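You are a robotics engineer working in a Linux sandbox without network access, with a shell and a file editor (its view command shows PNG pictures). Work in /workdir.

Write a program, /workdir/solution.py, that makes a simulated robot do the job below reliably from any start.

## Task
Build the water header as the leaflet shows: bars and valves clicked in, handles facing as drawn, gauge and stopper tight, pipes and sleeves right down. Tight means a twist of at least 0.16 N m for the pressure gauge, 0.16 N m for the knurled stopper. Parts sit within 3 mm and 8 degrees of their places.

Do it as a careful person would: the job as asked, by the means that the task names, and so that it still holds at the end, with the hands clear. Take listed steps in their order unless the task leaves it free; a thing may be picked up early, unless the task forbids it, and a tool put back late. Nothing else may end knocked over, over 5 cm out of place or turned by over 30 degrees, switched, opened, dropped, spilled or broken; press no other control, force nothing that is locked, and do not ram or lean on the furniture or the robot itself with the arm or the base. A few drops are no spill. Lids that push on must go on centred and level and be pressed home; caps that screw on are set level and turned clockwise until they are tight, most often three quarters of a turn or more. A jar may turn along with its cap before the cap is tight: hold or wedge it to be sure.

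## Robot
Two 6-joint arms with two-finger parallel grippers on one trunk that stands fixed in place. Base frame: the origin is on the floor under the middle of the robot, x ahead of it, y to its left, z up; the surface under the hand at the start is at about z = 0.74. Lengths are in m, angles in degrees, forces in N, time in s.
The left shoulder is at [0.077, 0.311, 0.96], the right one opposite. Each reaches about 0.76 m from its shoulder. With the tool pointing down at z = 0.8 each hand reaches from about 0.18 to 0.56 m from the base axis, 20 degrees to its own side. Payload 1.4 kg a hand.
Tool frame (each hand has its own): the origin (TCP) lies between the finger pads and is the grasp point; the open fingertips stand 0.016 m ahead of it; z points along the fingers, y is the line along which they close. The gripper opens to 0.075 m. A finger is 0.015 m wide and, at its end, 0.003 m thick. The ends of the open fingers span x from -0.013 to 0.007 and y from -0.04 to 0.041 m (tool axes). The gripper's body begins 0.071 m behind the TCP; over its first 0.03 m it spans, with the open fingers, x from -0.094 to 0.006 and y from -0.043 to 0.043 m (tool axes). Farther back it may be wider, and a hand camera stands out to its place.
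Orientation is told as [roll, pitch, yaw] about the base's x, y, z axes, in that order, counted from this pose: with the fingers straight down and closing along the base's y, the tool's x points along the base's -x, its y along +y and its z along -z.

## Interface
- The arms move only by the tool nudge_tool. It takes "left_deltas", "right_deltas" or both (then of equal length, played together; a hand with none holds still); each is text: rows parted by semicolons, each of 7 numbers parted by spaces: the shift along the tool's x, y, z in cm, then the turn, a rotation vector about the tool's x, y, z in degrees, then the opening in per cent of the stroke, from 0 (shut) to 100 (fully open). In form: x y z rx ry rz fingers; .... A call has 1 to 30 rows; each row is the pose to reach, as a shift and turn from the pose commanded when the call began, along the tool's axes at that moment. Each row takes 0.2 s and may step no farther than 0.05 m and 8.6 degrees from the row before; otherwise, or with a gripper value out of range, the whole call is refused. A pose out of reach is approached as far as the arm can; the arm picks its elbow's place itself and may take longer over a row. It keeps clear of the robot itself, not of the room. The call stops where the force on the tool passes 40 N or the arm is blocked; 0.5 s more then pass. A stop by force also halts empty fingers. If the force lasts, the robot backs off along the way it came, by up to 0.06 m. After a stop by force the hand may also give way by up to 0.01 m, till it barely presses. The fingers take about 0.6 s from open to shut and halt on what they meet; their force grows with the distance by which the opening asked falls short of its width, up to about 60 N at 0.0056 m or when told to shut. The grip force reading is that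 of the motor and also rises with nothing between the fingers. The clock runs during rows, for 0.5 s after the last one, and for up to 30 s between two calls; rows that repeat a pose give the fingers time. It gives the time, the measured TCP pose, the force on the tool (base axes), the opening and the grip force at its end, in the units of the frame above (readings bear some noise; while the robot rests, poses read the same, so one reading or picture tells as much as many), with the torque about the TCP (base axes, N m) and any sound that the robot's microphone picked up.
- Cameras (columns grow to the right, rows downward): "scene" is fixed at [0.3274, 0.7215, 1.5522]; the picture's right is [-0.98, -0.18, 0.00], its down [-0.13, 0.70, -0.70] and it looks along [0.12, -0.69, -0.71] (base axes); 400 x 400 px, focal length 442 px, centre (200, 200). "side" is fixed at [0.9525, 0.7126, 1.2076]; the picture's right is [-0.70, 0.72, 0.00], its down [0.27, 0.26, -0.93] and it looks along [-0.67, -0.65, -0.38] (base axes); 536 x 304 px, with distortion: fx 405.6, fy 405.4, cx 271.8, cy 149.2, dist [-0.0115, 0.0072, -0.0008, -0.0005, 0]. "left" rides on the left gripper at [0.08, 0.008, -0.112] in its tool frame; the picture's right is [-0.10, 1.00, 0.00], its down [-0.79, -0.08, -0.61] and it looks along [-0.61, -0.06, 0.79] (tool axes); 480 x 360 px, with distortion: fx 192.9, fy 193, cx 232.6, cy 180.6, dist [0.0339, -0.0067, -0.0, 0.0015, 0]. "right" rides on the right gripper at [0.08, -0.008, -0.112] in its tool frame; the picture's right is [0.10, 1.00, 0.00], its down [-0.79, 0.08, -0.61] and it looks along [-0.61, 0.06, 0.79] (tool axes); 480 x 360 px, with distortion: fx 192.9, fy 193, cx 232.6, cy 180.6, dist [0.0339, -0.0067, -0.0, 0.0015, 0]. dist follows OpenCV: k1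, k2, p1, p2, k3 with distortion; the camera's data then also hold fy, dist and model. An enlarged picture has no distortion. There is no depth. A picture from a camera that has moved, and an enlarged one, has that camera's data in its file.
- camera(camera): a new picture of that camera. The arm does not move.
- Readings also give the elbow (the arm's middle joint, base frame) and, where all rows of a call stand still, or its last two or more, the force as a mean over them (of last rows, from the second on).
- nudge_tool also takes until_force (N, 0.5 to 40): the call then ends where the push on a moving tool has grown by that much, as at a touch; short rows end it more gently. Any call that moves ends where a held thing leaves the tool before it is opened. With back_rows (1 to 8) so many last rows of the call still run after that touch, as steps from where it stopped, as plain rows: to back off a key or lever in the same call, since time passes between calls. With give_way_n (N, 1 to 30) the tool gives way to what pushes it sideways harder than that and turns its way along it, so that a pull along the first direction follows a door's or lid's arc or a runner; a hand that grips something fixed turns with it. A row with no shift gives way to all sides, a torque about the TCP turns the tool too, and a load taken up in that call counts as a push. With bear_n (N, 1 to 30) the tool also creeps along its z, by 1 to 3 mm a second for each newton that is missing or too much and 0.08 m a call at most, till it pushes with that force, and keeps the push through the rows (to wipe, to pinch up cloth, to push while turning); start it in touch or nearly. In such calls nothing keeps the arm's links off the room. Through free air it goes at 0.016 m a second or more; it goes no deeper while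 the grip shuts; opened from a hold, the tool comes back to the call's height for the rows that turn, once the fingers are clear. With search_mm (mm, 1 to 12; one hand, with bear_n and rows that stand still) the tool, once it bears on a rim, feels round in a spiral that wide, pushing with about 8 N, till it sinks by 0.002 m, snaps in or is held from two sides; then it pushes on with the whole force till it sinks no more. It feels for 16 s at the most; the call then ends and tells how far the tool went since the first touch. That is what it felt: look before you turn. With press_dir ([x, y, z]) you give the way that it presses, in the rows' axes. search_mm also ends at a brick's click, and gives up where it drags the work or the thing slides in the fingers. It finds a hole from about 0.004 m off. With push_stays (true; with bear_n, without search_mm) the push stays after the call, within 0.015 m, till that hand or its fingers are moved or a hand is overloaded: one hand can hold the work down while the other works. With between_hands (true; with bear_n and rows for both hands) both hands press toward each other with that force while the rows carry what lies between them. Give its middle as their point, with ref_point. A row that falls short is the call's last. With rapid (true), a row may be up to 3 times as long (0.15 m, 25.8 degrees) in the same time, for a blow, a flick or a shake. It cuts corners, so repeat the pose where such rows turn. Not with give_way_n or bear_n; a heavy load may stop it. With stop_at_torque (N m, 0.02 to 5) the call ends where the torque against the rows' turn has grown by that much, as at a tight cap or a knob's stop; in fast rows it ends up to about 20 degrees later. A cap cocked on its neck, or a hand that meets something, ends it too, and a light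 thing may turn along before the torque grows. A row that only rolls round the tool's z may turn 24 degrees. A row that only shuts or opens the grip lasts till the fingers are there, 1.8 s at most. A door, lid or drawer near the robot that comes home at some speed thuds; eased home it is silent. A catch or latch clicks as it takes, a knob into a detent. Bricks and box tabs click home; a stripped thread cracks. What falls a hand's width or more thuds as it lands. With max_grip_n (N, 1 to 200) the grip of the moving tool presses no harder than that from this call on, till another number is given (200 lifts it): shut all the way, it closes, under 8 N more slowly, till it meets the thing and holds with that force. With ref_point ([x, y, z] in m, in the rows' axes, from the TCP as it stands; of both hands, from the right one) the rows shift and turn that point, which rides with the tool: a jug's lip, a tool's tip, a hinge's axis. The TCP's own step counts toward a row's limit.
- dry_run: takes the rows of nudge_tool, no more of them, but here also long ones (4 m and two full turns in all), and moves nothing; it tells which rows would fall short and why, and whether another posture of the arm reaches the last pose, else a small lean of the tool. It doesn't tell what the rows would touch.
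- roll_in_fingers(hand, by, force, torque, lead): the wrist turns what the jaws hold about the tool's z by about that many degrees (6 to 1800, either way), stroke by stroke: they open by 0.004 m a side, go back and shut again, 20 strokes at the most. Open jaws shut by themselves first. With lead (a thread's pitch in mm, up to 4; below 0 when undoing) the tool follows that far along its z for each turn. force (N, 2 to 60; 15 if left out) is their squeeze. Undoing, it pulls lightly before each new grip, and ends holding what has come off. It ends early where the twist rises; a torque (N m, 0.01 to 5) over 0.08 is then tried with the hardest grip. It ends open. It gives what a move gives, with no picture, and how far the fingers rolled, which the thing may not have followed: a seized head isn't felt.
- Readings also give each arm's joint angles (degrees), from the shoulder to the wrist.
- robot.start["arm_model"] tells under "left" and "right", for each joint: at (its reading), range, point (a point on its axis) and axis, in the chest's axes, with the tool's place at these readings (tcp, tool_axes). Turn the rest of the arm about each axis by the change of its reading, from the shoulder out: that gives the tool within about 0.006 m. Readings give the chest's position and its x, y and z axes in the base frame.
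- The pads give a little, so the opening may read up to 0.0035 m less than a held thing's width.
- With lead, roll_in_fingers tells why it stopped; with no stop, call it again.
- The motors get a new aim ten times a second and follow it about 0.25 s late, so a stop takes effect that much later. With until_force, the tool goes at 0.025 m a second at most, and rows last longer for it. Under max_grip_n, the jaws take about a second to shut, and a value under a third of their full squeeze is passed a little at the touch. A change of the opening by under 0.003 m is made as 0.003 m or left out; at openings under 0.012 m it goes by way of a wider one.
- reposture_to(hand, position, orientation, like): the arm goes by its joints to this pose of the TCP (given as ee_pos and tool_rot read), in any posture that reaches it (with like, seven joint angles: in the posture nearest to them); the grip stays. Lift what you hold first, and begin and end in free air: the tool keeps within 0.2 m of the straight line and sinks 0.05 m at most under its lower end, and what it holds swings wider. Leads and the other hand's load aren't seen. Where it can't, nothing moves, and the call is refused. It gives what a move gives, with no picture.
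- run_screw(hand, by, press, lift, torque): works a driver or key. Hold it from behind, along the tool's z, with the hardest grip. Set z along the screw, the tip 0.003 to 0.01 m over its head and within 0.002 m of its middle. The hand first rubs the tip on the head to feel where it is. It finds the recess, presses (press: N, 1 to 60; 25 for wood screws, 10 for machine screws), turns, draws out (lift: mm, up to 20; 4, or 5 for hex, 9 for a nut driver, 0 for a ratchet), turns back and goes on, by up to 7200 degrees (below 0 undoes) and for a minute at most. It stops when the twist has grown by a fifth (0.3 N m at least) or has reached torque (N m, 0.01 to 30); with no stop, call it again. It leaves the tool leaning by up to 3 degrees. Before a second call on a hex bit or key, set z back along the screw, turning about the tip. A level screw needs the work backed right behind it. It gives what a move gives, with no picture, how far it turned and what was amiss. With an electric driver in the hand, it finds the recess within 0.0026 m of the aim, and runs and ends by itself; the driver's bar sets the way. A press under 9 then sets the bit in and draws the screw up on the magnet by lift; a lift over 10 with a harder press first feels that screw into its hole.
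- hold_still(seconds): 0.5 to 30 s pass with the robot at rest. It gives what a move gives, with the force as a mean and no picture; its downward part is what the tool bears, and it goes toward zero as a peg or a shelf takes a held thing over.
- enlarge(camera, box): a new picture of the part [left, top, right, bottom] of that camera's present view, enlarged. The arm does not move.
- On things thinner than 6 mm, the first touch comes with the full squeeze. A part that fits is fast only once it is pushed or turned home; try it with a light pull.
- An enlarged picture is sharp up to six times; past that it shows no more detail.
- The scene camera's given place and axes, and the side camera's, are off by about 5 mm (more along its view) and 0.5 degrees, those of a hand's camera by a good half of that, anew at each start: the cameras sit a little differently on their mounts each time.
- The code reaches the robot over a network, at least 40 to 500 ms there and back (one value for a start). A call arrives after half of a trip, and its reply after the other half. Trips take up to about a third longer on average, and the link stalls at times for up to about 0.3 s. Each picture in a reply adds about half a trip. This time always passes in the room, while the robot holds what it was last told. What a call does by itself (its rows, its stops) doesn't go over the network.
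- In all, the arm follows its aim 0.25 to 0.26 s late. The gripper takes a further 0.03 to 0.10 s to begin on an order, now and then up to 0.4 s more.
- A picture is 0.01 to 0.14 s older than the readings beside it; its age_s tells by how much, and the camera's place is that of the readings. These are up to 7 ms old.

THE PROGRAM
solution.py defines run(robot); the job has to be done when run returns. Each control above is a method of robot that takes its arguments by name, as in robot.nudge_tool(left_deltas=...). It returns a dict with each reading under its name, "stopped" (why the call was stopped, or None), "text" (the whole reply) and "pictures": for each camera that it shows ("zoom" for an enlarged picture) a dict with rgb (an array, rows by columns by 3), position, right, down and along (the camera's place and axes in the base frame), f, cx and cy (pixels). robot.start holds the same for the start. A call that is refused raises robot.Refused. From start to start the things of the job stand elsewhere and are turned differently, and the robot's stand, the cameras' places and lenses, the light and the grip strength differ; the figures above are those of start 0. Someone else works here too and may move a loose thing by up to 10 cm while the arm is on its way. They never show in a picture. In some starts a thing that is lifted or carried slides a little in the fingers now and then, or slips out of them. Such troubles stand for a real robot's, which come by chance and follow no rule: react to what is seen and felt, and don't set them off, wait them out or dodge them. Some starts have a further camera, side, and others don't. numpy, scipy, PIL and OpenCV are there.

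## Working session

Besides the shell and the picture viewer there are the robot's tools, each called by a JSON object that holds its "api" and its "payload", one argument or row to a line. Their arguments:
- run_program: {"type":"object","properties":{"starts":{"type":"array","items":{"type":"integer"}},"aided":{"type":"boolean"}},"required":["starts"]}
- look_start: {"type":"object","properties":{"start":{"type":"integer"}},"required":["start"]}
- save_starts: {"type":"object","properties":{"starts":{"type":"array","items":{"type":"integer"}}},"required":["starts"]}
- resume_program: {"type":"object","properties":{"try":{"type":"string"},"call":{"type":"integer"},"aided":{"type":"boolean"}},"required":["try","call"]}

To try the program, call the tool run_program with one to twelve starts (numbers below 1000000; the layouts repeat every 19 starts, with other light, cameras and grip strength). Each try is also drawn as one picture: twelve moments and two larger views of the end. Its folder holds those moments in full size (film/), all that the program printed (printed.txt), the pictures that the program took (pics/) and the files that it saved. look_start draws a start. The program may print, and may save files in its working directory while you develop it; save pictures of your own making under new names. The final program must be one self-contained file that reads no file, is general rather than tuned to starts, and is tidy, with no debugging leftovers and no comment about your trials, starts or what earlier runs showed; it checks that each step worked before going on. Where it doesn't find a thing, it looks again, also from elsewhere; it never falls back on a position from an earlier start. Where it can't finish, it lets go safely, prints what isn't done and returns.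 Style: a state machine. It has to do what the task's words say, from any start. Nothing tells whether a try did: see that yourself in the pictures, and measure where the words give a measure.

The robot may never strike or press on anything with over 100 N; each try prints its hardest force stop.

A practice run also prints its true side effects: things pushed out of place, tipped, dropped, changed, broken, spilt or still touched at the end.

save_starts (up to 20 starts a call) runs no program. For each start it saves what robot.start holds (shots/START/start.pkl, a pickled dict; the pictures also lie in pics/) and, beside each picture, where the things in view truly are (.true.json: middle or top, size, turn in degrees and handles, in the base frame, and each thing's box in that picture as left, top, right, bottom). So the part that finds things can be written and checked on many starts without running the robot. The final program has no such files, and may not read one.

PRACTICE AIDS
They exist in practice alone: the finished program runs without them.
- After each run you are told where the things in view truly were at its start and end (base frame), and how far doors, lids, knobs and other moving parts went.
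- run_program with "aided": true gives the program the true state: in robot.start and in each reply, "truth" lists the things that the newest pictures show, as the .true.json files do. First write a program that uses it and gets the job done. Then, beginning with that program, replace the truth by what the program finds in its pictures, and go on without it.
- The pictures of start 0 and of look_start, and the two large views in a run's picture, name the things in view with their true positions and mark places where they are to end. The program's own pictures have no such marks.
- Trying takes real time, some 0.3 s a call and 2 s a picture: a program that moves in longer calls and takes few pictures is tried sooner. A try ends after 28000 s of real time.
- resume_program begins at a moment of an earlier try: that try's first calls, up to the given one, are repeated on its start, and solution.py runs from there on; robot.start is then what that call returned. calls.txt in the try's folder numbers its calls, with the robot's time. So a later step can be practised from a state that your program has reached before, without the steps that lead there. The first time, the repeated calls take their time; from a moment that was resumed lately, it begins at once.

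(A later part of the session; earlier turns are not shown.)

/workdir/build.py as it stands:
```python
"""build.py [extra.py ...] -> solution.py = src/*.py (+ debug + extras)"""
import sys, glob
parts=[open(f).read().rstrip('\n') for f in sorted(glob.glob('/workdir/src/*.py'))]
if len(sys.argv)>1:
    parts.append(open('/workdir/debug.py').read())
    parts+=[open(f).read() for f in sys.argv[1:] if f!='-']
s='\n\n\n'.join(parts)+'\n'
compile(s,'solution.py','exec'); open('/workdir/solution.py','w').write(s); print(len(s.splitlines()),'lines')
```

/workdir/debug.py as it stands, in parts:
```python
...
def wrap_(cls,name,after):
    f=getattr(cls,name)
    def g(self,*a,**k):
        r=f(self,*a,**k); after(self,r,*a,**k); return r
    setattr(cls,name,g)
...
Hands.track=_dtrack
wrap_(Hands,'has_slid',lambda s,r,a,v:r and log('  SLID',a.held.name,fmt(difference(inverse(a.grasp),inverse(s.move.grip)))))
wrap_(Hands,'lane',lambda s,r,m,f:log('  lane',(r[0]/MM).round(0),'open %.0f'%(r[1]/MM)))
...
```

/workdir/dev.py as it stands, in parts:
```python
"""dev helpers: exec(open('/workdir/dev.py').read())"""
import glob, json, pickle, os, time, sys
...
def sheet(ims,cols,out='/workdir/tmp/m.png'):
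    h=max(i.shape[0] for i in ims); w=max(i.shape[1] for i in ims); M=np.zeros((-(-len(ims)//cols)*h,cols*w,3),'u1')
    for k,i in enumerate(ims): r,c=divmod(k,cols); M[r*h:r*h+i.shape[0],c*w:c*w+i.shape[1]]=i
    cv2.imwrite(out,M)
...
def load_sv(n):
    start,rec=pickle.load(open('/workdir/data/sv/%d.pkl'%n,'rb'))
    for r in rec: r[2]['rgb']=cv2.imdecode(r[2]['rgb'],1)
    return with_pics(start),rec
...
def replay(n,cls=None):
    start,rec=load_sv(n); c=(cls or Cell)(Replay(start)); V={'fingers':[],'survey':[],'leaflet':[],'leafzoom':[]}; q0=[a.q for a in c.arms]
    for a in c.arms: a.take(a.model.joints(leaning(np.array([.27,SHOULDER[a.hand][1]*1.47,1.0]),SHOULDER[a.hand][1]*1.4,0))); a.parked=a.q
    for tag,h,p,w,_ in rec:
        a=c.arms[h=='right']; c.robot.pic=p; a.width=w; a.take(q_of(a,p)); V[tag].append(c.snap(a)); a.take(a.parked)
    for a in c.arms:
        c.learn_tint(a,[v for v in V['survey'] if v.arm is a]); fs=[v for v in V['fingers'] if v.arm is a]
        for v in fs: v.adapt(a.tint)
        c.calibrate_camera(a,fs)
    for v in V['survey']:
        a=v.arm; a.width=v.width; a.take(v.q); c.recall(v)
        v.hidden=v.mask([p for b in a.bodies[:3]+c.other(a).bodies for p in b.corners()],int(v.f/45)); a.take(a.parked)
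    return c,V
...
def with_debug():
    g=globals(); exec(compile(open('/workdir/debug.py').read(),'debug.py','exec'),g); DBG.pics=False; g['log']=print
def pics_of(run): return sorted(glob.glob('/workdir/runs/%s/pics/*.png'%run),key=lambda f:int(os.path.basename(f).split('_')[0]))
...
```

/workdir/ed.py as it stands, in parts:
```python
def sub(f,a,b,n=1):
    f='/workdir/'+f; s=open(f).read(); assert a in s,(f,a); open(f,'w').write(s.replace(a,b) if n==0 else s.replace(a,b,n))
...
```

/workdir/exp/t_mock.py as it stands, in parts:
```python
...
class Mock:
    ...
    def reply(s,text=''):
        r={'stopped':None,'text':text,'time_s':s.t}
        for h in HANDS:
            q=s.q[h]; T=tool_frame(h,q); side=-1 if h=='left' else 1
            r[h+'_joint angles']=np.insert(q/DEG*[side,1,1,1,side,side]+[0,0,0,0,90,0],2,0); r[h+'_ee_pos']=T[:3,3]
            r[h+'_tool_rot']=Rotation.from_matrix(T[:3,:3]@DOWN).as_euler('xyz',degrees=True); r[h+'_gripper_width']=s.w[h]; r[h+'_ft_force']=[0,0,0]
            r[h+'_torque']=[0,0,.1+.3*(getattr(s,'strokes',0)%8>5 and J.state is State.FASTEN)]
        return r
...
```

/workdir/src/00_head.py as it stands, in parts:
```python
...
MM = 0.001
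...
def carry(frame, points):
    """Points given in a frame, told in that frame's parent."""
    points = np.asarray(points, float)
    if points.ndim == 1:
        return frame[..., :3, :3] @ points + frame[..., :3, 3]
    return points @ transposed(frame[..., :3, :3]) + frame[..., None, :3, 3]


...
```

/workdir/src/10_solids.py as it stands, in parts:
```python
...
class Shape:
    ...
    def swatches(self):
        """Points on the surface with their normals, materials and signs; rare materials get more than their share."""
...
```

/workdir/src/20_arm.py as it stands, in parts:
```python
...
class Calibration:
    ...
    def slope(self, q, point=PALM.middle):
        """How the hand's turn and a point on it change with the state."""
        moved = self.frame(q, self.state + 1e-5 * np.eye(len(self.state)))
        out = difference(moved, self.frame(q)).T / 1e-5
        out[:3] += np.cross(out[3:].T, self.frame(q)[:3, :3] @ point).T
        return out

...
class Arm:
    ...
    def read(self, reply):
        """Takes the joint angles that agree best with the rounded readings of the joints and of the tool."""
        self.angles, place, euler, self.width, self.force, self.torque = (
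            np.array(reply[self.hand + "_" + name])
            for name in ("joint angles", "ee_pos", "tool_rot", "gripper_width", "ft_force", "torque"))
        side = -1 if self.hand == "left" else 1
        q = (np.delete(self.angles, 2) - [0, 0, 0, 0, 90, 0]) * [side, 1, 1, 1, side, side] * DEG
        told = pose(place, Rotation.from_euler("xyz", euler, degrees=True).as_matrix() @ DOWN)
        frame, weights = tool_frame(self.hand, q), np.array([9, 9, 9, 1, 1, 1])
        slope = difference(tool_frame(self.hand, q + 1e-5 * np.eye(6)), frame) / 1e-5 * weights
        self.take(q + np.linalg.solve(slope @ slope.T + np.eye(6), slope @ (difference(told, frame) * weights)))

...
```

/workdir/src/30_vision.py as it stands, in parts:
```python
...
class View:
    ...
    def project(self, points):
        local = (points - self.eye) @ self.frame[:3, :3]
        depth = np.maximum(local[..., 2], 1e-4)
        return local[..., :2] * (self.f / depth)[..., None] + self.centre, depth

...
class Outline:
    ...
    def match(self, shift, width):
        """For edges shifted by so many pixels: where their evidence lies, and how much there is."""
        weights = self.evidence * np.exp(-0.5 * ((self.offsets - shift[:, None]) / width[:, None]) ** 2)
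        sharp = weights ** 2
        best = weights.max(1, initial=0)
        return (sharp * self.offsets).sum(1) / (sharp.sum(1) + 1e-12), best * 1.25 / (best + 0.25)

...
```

```bash
cd /workdir; sed -n 232,269p src/10_solids.py; cat src/25_colours.py | cut -c1-170; cat src/30_vision.py
```

```text
        outward = unit((start + enter[:, None] * way) * [1, 1, 0])
        normal = np.where(on_wall[:, None], outward, np.where(inside[:, None], -outward, normal))
        hits = np.nonzero(met & (enter < leave))[0]
        hits = hits[np.argsort(-enter[hits])]
        out = np.full(len(rays), 9.0), np.full(len(rays), -1), np.full(len(rays), ANY), np.zeros_like(rays)
        normal = np.einsum("nij,nj->ni", self.axes[solid[hits]], normal[hits])
        for target, value in zip(out, (enter[hits], solid[hits], self.material[solid[hits]], normal)):
            target[ray[hits]] = value
        return out

    def distance(self, points, limit=0.03):
        """How far each point is from the nearest solid, up to a limit."""
        flat = points.reshape(-1, 3).astype(np.float32)
        out = np.full(len(flat), limit, np.float32)
        spans = (abs(self.axes) @ self.half[..., None])[..., 0] + limit
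        lows, highs = self.centre - spans, self.centre + spans
        near = (lows < flat.max(0, initial=-9)).all(1) & (highs > flat.min(0, initial=9)).all(1)
        columns = np.ascontiguousarray(flat.T)
        for owner in np.unique(self.owner[near]):
            group = np.nonzero(near & (self.owner == owner))[0]
            close = inside_box(columns, lows[group].min(0), highs[group].max(0))
            nearby = columns[:, close]
            for i in group if len(close) else ():
                chosen = close[inside_box(nearby, lows[i], highs[i])]
                if len(chosen):
                    local = self.axes[i].T @ (flat[chosen] - self.centre[i]).T
                    gap = (self.planes[i, :, :3] @ local + self.planes[i, :, 3:]).max(0)
                    if self.radius[i]:
                        gap = np.maximum(gap, np.hypot(local[0], local[1]) - self.radius[i])
                    out[chosen] = np.minimum(out[chosen], gap)
        return out.reshape(points.shape[:-1])


def inside_box(columns, low, high):
    low, high = low.astype(np.float32)[:, None], high.astype(np.float32)[:, None]
    return np.nonzero(((columns > low) & (columns < high)).all(0))[0]


# ---------------------------------------------------------------- colours

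COLOUR_LOW, COLOUR_STEP, COLOUR_CELLS = np.array([-1.0, -1.4, -2.4]), np.array([0.015, 0.025, 0.1]), (140, 100, 36)

# A material's colours lie along a line of (redness, blueness), told against the bench's own colour.
# Then come the line's width, the range of brightness and the softness of that range's ends.
COLOURS = ((BENCH, (-0.11, 0.17), (0.03, -0.03), 0.024, (-0.3, 0.25), 0.2),
           (BENCH, (0.00, 0.00), (0.13, -0.12), 0.033, (-0.75, -0.2), 0.2),
           (WOOD, (-0.15, 0.12), (-0.035, -0.05), 0.022, (0.05, 0.7), 0.2),
           (WOOD, (-0.04, -0.04), (0.07, -0.17), 0.025, (-0.7, -0.1), 0.25),
           (BRASS, (0.04, -0.33), (0.27, -1.15), 0.055, (-1.5, 0.3), 0.3),
           (BRASS, (-0.13, -0.16), (0.04, -0.5), 0.05, (0.0, 0.8), 0.2),
           (COPPER, (0.19, -0.15), (0.36, -0.33), 0.045, (-1.7, 0.3), 0.3),
           (COPPER, (0.36, -0.35), (0.58, -0.75), 0.06, (-2.0, 0.3), 0.3),
           (RED, (0.35, 0.08), (0.85, 0.02), 0.11, (-1.7, 0.3), 0.3),
           (BLUE, (-0.33, 0.52), (-0.75, 0.85), 0.085, (-1.7, 0.3), 0.3),
           (DARK, (-0.24, 0.32), (-0.12, 0.16), 0.045, (-2.5, -0.45), 0.2),
           (DARK, (-0.12, 0.16), (0.03, -0.05), 0.045, (-2.5, -1.0), 0.2),
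           (PALE, (-0.26, 0.34), (-0.18, 0.22), 0.035, (0.0, 1.2), 0.25),
           (STEEL, (-0.26, 0.36), (-0.16, 0.23), 0.05, (-1.0, 1.2), 0.3),
           (STEEL, (-0.16, 0.23), (-0.05, 0.06), 0.035, (-1.2, 0.8), 0.3),
           (PAPER, (-0.26, 0.36), (-0.09, 0.17), 0.035, (-0.7, 1.2), 0.25))


def likeness_table():
    """For each cell of colour, how well it suits each material, from 0 to 1."""
    cells = np.indices(COLOUR_CELLS).reshape(3, -1).T * COLOUR_STEP + COLOUR_LOW
    table = np.zeros((len(cells), ANY + 1), np.float32)
    for material, start, end, width, (low, high), softness in COLOURS:
        line, offset = np.subtract(end, start), cells[:, :2] - start
        aside = norm(offset - np.clip(offset @ line / (line @ line), 0, 1)[:, None] * line) / width
        beyond = (cells[:, 2] - np.clip(cells[:, 2], low, high)) / softness
        table[:, material] = np.maximum(table[:, material], (1 + (aside ** 2 + beyond ** 2) / 6) ** -3)
    table /= np.maximum(table.max(1, keepdims=True), 0.05)
    table[:, SHADE] = 1 / (1 + np.exp((cells[:, 2] + 0.4) / 0.12))
    table[:, ANY] = 1
    return table


LIKENESS = likeness_table()
# ---------------------------------------------------------------- pictures

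def colour_features(rgb):
    """Redness, blueness and brightness on log scales."""
    logs = np.log(np.maximum(rgb, 0) + np.float32(8))
    return np.stack([logs[..., 0] - logs[..., 1], logs[..., 2] - logs[..., 1], logs.mean(-1)], -1)


class View:
    """A picture without distortion, and the pose of the camera on its mount."""

    def __init__(self, picture, mount=None):
        self.f, self.centre = picture["f"], np.array([picture["cx"], picture["cy"]]) - 0.5
        self.rgb = np.asarray(picture["rgb"], np.float32)
        self.size = np.array(self.rgb.shape[1::-1])
        if "dist" in picture:
            lens, ideal = (np.array([[self.f, 0, self.centre[0]], [0, fy, self.centre[1]], [0, 0, 1]])
                           for fy in (picture["fy"], self.f))
            maps = cv2.initUndistortRectifyMap(lens, np.array(picture["dist"], float), None, ideal,
                                               tuple(self.size), cv2.CV_32FC1)
            self.rgb = cv2.remap(self.rgb, *maps, cv2.INTER_CUBIC, borderMode=cv2.BORDER_REPLICATE)
        self.frame, self.mount = camera_frame(picture), mount
        self.tint, self.blurred, self.hidden = np.zeros(3), {}, None

    @property
    def eye(self):
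        return self.frame[:3, 3]

    def project(self, points):
        local = (points - self.eye) @ self.frame[:3, :3]
        depth = np.maximum(local[..., 2], 1e-4)
        return local[..., :2] * (self.f / depth)[..., None] + self.centre, depth

    def rays(self, pixels):
        flat = (pixels - self.centre) / self.f
        return unit(np.concatenate([flat, np.ones_like(flat[..., :1])], -1)) @ self.frame[:3, :3].T

    def holds(self, pixels, margin=3):
        return ((pixels > margin) & (pixels < self.size - 1 - margin)).all(-1)

    def shows(self, pixels):
        """Whether pixels lie in the picture and aren't hidden by the robot."""
        columns, rows = np.clip(pixels, 0, self.size - 1).astype(int).T
        return self.holds(pixels) & ~self.hidden[rows, columns]

    def sight(self, body):
        """How well a still shows a body: the part of it that is in the picture, times its scale there."""
        pixels, depth = self.project(carry(body.frame, body.shape.swatches[0]))
        return self.shows(pixels).mean() * self.f / norm(body.middle - self.eye)

    def mask(self, solids, margin):
        """The pixels that are covered by the hulls of some sets of points."""
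        mask = np.zeros(self.size[::-1], np.uint8)
        for points in solids:
            pixels, depth = self.project(points)
            if (depth > 0.01).sum() > 2:
                hull = cv2.convexHull(np.clip(pixels[depth > 0.01], -5000, 5000).round().astype(np.int32))
                cv2.fillConvexPoly(mask, hull, 1)
        return cv2.dilate(mask, np.ones((2 * margin + 1,) * 2, np.uint8)) > 0

    def still(self):
        """A copy that no longer rides on the arm."""
        still = copy(self)
        still.mount = None
        return still

    def box_round(self, points):
        """A box of the picture's proportions that holds some points, or None if they aren't in view."""
        pixels = self.project(np.asarray(points))[0]
        if not self.holds(pixels.mean(0), 10):
            return None
        low, high = pixels.min(0) - 8, pixels.max(0) + 8
        half = self.size / 2 * np.clip(((high - low) / self.size).max(), 1 / 5, 0.7)
        middle = np.clip((low + high) / 2, half + 1, self.size - half - 1)
        return [int(n) for n in np.r_[middle - half, middle + half]]

    def sample(self, pixels, blur):
        blur = round(2 * blur) / 2 + 0.2
        if blur not in self.blurred:
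            self.blurred[blur] = cv2.GaussianBlur(self.rgb, (0, 0), blur)
        return cv2.remap(self.blurred[blur], pixels.astype(np.float32), None, cv2.INTER_LINEAR,
                         borderMode=cv2.BORDER_REPLICATE)

    def adapt(self, tint):
        """Takes the bench's hue as known, and its brightness from the wood in this picture."""
        colours = colour_features(self.rgb[::6, ::6]).reshape(-1, 3)
        wooden = norm(colours[:, :2] - tint[:2]) < 0.07
        self.tint = np.r_[tint[:2], np.median(np.r_[colours[wooden, 2] - 0.05, [tint[2]] * 150])]

    def likeness(self, rgb):
        """For each colour, its row in the table LIKENESS."""
        cells = (colour_features(rgb) - self.tint - COLOUR_LOW) / COLOUR_STEP + 0.5
        return np.ravel_multi_index(tuple(np.moveaxis(cells.astype(int), -1, 0)), COLOUR_CELLS, mode="clip")


class Outline:
    """The edges that a scene should show in a view, and the evidence across each of them."""

    STEPS = 14

    def __init__(self, view, scene, wanted):
        self.view, self.scene = view, scene
        rows = [np.zeros((0, 8))]
        pixels, depth = view.project(scene.centre)
        shown = view.holds(pixels, -(2 * view.f * scene.reach / depth)[:, None])
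        for i in np.nonzero(shown & (scene.crisp > 0) & wanted[scene.owner])[0]:
            rows.append(self.candidates(i))
        rows = np.vstack(rows)
        pixels, depth = view.project(rows[:, :3])
        along = (view.project(rows[:, :3] + 1e-4 * rows[:, 3:6])[0] - pixels) * (depth / view.f / 1e-4)[:, None]
        keep = view.holds(pixels, 4) & (depth > 0.04) & (norm(along) > 0.3)
        if view.mount is None:
            keep &= view.shows(pixels)
        rows, pixels, depth, along = rows[keep], pixels[keep], depth[keep], along[keep]
        solid, scale = rows[:, 6].astype(int), view.f / depth
        across = unit(along) @ [[0, 1], [-1, 0]]
        side = np.maximum(1.0, 0.6 * MM * scale)
        one, two = (scene.cast(view.eye, view.rays(pixels + s * side[:, None] * across)) for s in (-1, 1))
        front = norm(rows[:, :3] - view.eye) - 2 * MM - 3 * side / scale
        keep = (one[1] == solid) | (two[1] == solid)
        for hit in (one, two):
            keep &= (hit[1] == solid) | (hit[0] > front)
        step = abs(one[0] - two[0]) > 4 * MM + 6 * side / scale
        keep &= (one[2] != two[2]) | step | ((one[3] * two[3]).sum(1) < 0.7)
        self.points, self.pixels, self.across = rows[keep, :3], pixels[keep], across[keep]
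        self.solid, self.scale, self.owner = solid[keep], scale[keep], scene.owner[solid[keep]]
        self.materials = np.c_[one[2], two[2]][keep]
        self.own = np.c_[one[1] == solid, two[1] == solid][keep]
        plain = (self.materials[:, 0] == self.materials[:, 1]) & (scene.bore[self.solid] == 0)
        self.length = (rows[:, 7] * np.minimum(norm(along), 1))[keep] * scene.crisp[self.solid]
        self.length *= np.where(plain, 0.35, 1)
        slope = ((self.pixels - view.centre) * self.across).sum(1) / view.f
        self.pull = (np.c_[self.across, -slope] * self.scale[:, None]) @ view.frame[:3, :3].T

    def candidates(self, i):
        """Rows of point, direction, solid and length for the edges of a solid that face the camera."""
        solid, frame = self.scene.solids[i], self.scene.frame[i]
        eye = (self.view.eye - frame[:3, 3]) @ frame[:3, :3]
        stride = int(np.clip(max(3.5 * norm(eye) / self.view.f, solid.reach / 25) / MM, 2, 9))
        edges = solid.edges[stride // 2::stride]
        sight = eye - edges[:, :3]
        edges = edges[((sight * edges[:, 6:9]).sum(1) > 0) | ((sight * edges[:, 9:]).sum(1) > 0), :6]
        if 0 < solid.radius < norm(eye[:2]):
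            count = int(2 * solid.half[2] / (stride * MM))
            levels = np.outer((np.arange(count) - (count - 1) / 2) * stride * MM, Z)
            for sign in (-1, 1):
                angle = np.arctan2(eye[1], eye[0]) + sign * np.arccos(solid.radius / norm(eye[:2]))
                line = levels + solid.radius * np.array([np.cos(angle), np.sin(angle), 0])
                edges = np.vstack([edges, np.c_[line, np.tile(Z, (count, 1))]])
        return np.c_[carry(frame, edges[:, :3]), edges[:, 3:] @ frame[:3, :3].T,
                     np.tile([i, stride * MM], (len(edges), 1))]

    def measure(self, reach):
        """Looks for edges up to reach (pixels, for each point) to both sides."""
        view, n = self.view, self.STEPS
        self.step = np.clip(reach / (n - 4), np.maximum(0.6, 0.2 * MM * self.scale), None)
        self.evidence = self.offsets = np.zeros((len(self.points), 2 * n - 5))
        if not len(self.points):
            return
        line = self.pixels[:, None] + (np.arange(-n, n + 1) * self.step[:, None])[..., None] * self.across[:, None]
        aside = (self.across @ [[0, 1], [-1, 0]] * np.maximum(1.2, 0.6 * MM * self.scale)[:, None])[:, None]
        lanes = [view.sample(line + s * aside, 0.45 * np.median(self.step) + 0.2) for s in (-1, 0, 1)]
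        colours = sum(lanes) / 3
        level = colours[:, 1:-1].mean(-1) + 25
        slope = norm(colours[:, 2:] - colours[:, :-2])
        drift = norm(lanes[2] - lanes[0])[:, 1:-1] * (self.step[:, None] / norm(aside))
        left, middle, right = slope[:, 1:-3], slope[:, 2:-2], slope[:, 3:-1]
        contrast = (np.maximum(slope - 1.2 * drift, 0) / level)[:, 2:-2]
        peak = (middle >= left) & (middle > right)
        cells = view.likeness(colours)
        before, after = cells[:, :-6], cells[:, 6:]
        first, second = self.materials[:, :1], self.materials[:, 1:]
        floor = np.where(self.own, 0.15, 0.5)
        fits = (np.maximum(LIKENESS[before, first], floor[:, :1]) * np.maximum(LIKENESS[after, second], floor[:, 1:]))
        spills = np.maximum(LIKENESS[after, first] - LIKENESS[after, second],
                            LIKENESS[before, second] - LIKENESS[before, first])
        self.evidence = peak * contrast ** 2 / (contrast ** 2 + 0.07 ** 2) * fits * (1 - 0.7 * np.clip(spills, 0, 1))
        fine = np.clip((left - right) / (2 * (left - 2 * middle + right) - 1e-6), -0.5, 0.5)
        self.offsets = (np.arange(3 - n, n - 2) + fine) * self.step[:, None]

    def match(self, shift, width):
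        """For edges shifted by so many pixels: where their evidence lies, and how much there is."""
        weights = self.evidence * np.exp(-0.5 * ((self.offsets - shift[:, None]) / width[:, None]) ** 2)
        sharp = weights ** 2
        best = weights.max(1, initial=0)
        return (sharp * self.offsets).sum(1) / (sharp.sum(1) + 1e-12), best * 1.25 / (best + 0.25)

    def profile(self, width):
        """Evidence as a function of the shift in steps, widened for a coarse search."""
        n = self.evidence.shape[1]
        kernel = np.exp(-0.5 * ((np.arange(-2, n + 2)[:, None] - np.arange(n)) / width) ** 2)
        kernel[[0, -1]] = 0
        return (self.evidence[:, None] * kernel).max(2, initial=0) * self.length[:, None]


class Fit:
    """Moves the camera mounts and the bodies, as far as their covariances allow, onto the edges seen."""

    def __init__(self, views, bodies, wanted=None):
        self.views, self.bodies = views, bodies
        self.wanted = np.array([wanted is None or b in wanted for b in bodies])
        nodes = [v.mount for v in views] + [b for b, w in zip(bodies, self.wanted) if w and self.in_sight(b)]
        self.nodes = [n for n in dict.fromkeys(nodes) if n is not None and n.cov is not None]
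        self.slots = {n: slice(6 * i, 6 * i + 6) for i, n in enumerate(self.nodes)}
        self.prior = np.zeros((6 * len(self.nodes),) * 2)
        for node, slot in self.slots.items():
            self.prior[slot, slot] = np.linalg.inv(node.cov)
        self.moved = np.zeros(len(self.prior))
        self.cov = np.linalg.inv(self.prior)

    def in_sight(self, body):
        for view in self.views:
            pixel, depth = view.project(body.middle)
            if view.holds(pixel, -1.5 * view.f * body.shape.size / depth):
                return True
        return False

    def run(self, searches=1, rounds=2):
        for i in range(searches):
            self.observe(self.cov * 0.2 ** i, 2.6)
            self.apply(self.settle(self.search(0.45 ** i), (1.6, 1.2)))
        for i in range(rounds):
            self.observe(self.cov, 0)
            self.apply(self.settle(0 * self.moved, (3, 2, 1.5, 1.5) if i == 0 else (2, 1.5, 1.3)))
        return self

    @property
    def weakest(self):
        """The least support that any of the views gives to the things at rest."""
        resting = np.array([body.holder is None for body in self.bodies])
        lengths = [outline.length * resting[outline.owner] for outline in self.outlines]
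        return min((outline.share @ length + 0.05) / (length.sum() + 0.1) for outline, length in zip(self.outlines, lengths))

    def commit(self):
        """Keeps what was learnt as the bodies' new covariances."""
        for node, slot in self.slots.items():
            node.cov = self.posterior[slot, slot] + 0.02 * (node.cov - self.posterior[slot, slot])
        return self

    def observe(self, cov, sigmas):
        scene = Scene(self.bodies)
        self.outlines = [Outline(view, scene, self.wanted) for view in self.views]
        self.slopes = [self.slope(outline) for outline in self.outlines]
        for outline, slope in zip(self.outlines, self.slopes):
            outline.measure(sigmas * np.sqrt(np.maximum((slope @ cov * slope).sum(1), 0)))

    def slope(self, outline):
        """How far each edge point moves across itself for each twist of each node."""
        out = np.zeros((len(outline.points), len(self.moved)))
        for node, slot in self.slots.items():
            rides = np.array([b is node or b.holder is node for b in self.bodies], float)
            sign = (rides - (outline.view.mount is node))[outline.owner]
            rows = np.nonzero(sign)[0]
            pull = outline.pull[rows] * sign[rows, None]
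            out[rows, slot] = np.c_[pull, np.cross(outline.points[rows] - node.middle, pull)]
        return out

    def search(self, spread):
        """A random search, node by node, for the twists with the most evidence."""
        slope = np.vstack([s / o.step[:, None] for s, o in zip(self.slopes, self.outlines)]).astype(np.float32)
        profiles = [np.vstack([o.profile(width) for o in self.outlines]) for width in (2.0, 1.0)]
        twist, last = 0 * self.moved, profiles[0].shape[1] - 1
        for node, slot in self.slots.items():
            rows = np.nonzero(slope[:, slot].any(1))[0]
            stride = 1 + len(rows) // 500
            rows = rows[::stride]
            base = slope[rows] @ twist + last / 2 + 0.5
            root, best = np.linalg.cholesky(node.cov) * spread, np.zeros((1, 6))
            for size, count, profile in ((1.1, 700, 0), (0.4, 300, 0), (0.2, 200, 1), (0.1, 200, 1)):
                tries = np.vstack([best, best[RNG.integers(len(best), size=count)]
                                   + size * RNG.normal(size=(count, 6)) @ root.T])
                cells = np.clip(base + tries.astype(np.float32) @ slope[rows, slot].T, 0, last).astype(int)
                gain = profiles[profile][rows, cells].sum(1) * stride / (4 * MM)
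                total = tries + self.moved[slot]
                best = tries[np.argsort(0.3 * (total @ self.prior[slot, slot] * total).sum(1) - gain)[:8]]
            twist[slot] = best[0]
        return twist

    def settle(self, twist, widths):
        for width in widths:
            matrix, vector = self.prior.copy(), -self.prior @ self.moved
            found, length = np.zeros((2, len(self.bodies)))
            for outline, slope in zip(self.outlines, self.slopes):
                offset, share = outline.match(slope @ twist, width * outline.step + 0.15 * MM * outline.scale)
                noise = (0.4 * outline.step) ** 2 + 0.3 ** 2 + (0.2 * MM * outline.scale) ** 2
                outline.offset, outline.share = offset, share
                outline.weight = share * outline.length / (8 * MM) / noise
                matrix += slope.T * outline.weight @ slope
                vector += slope.T @ (outline.weight * offset)
                found += np.bincount(outline.owner, share * outline.length, len(found))
                length += np.bincount(outline.owner, outline.length, len(found))
            twist = np.linalg.solve(matrix, vector)
        self.posterior = np.linalg.inv(matrix)
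        for i in np.nonzero(self.wanted)[0]:
            self.bodies[i].seen, self.bodies[i].support = length[i], found[i] / (length[i] + 1e-9)
        return twist

    def apply(self, twist):
        self.moved += twist
        for node, slot in reversed(self.slots.items()):
            motion = twist_about(twist[slot], node.middle)
            riders = [b for b in self.bodies if b.holder is node] + [v for v in self.views if v.mount is node]
            for thing in [node] + riders:
                thing.frame = motion @ thing.frame
```

```bash
cd /workdir; cat > tmp/e.py <<'E'
from ed import *
sub('src/30_vision.py','''        pixels, depth = self.project(carry(body.frame, body.shape.swatches[0]))
''','''        pixels = self.project(carry(body.frame, body.shape.swatches[0]))[0]
''')
sub('src/30_vision.py','''                offset, share = outline.match(slope @ twist, width * outline.step + 0.15 * MM * outline.scale)
                noise = (0.4 * outline.step) ** 2 + 0.3 ** 2 + (0.2 * MM * outline.scale) ** 2
                outline.offset, outline.share = offset, share
                outline.weight = share * outline.length / (8 * MM) / noise
                matrix += slope.T * outline.weight @ slope
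                vector += slope.T @ (outline.weight * offset)
                found += np.bincount(outline.owner, share * outline.length, len(found))
''','''                offset, outline.share = outline.match(slope @ twist, width * outline.step + 0.15 * MM * outline.scale)
                noise = (0.4 * outline.step) ** 2 + 0.3 ** 2 + (0.2 * MM * outline.scale) ** 2
                weight = outline.share * outline.length / (8 * MM) / noise
                matrix += slope.T * weight @ slope
                vector += slope.T @ (weight * offset)
                found += np.bincount(outline.owner, outline.share * outline.length, len(found))
''')
sub('src/20_arm.py','''        self.angles, place, euler, self.width, self.force, self.torque = (
            np.array(reply[self.hand + "_" + name])
            for name in ("joint angles", "ee_pos", "tool_rot", "gripper_width", "ft_force", "torque"))
''','''        names = "joint angles", "ee_pos", "tool_rot", "gripper_width", "torque"
        self.angles, place, euler, self.width, self.torque = (np.array(reply[self.hand + "_" + name]) for name in names)
''')
sub('debug.py','''wrap_(Hands,'has_slid',''','''wrap_(Arm,'read',lambda s,r,reply:setattr(s,'force',np.array(reply[s.hand+'_ft_force'])))
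wrap_(Hands,'has_slid',''')
E
PYTHONPATH=. python tmp/e.py; grep -n "\.weight" src/30* src/35* src/45* src/50* | head; python build.py; python tmp/unused.py; cat > tmp/a.py <<'E'
exec(open('/workdir/dev.py').read())
ims=[]
for n in range(19):
    s,rec=load_sv(n); z=[r for r in rec if r[0]=='leafzoom']
    im=z[0][2]['rgb'][...,::-1][::-1,::-1]; ims.append(cv2.resize(np.ascontiguousarray(im),(400,300),interpolation=cv2.INTER_AREA)); cv2.putText(ims[-1],str(n),(4,16),0,.6,(0,255,255),2)
sheet(ims,5)
E
python tmp/a.py
```

```text
3025 lines
once: []
attr stored never loaded: []
longest line 130 lines 3025
['            print("setback:", setback)', '        print("not done: " + ", ".join(undone) if undone else "the header is built")']
```

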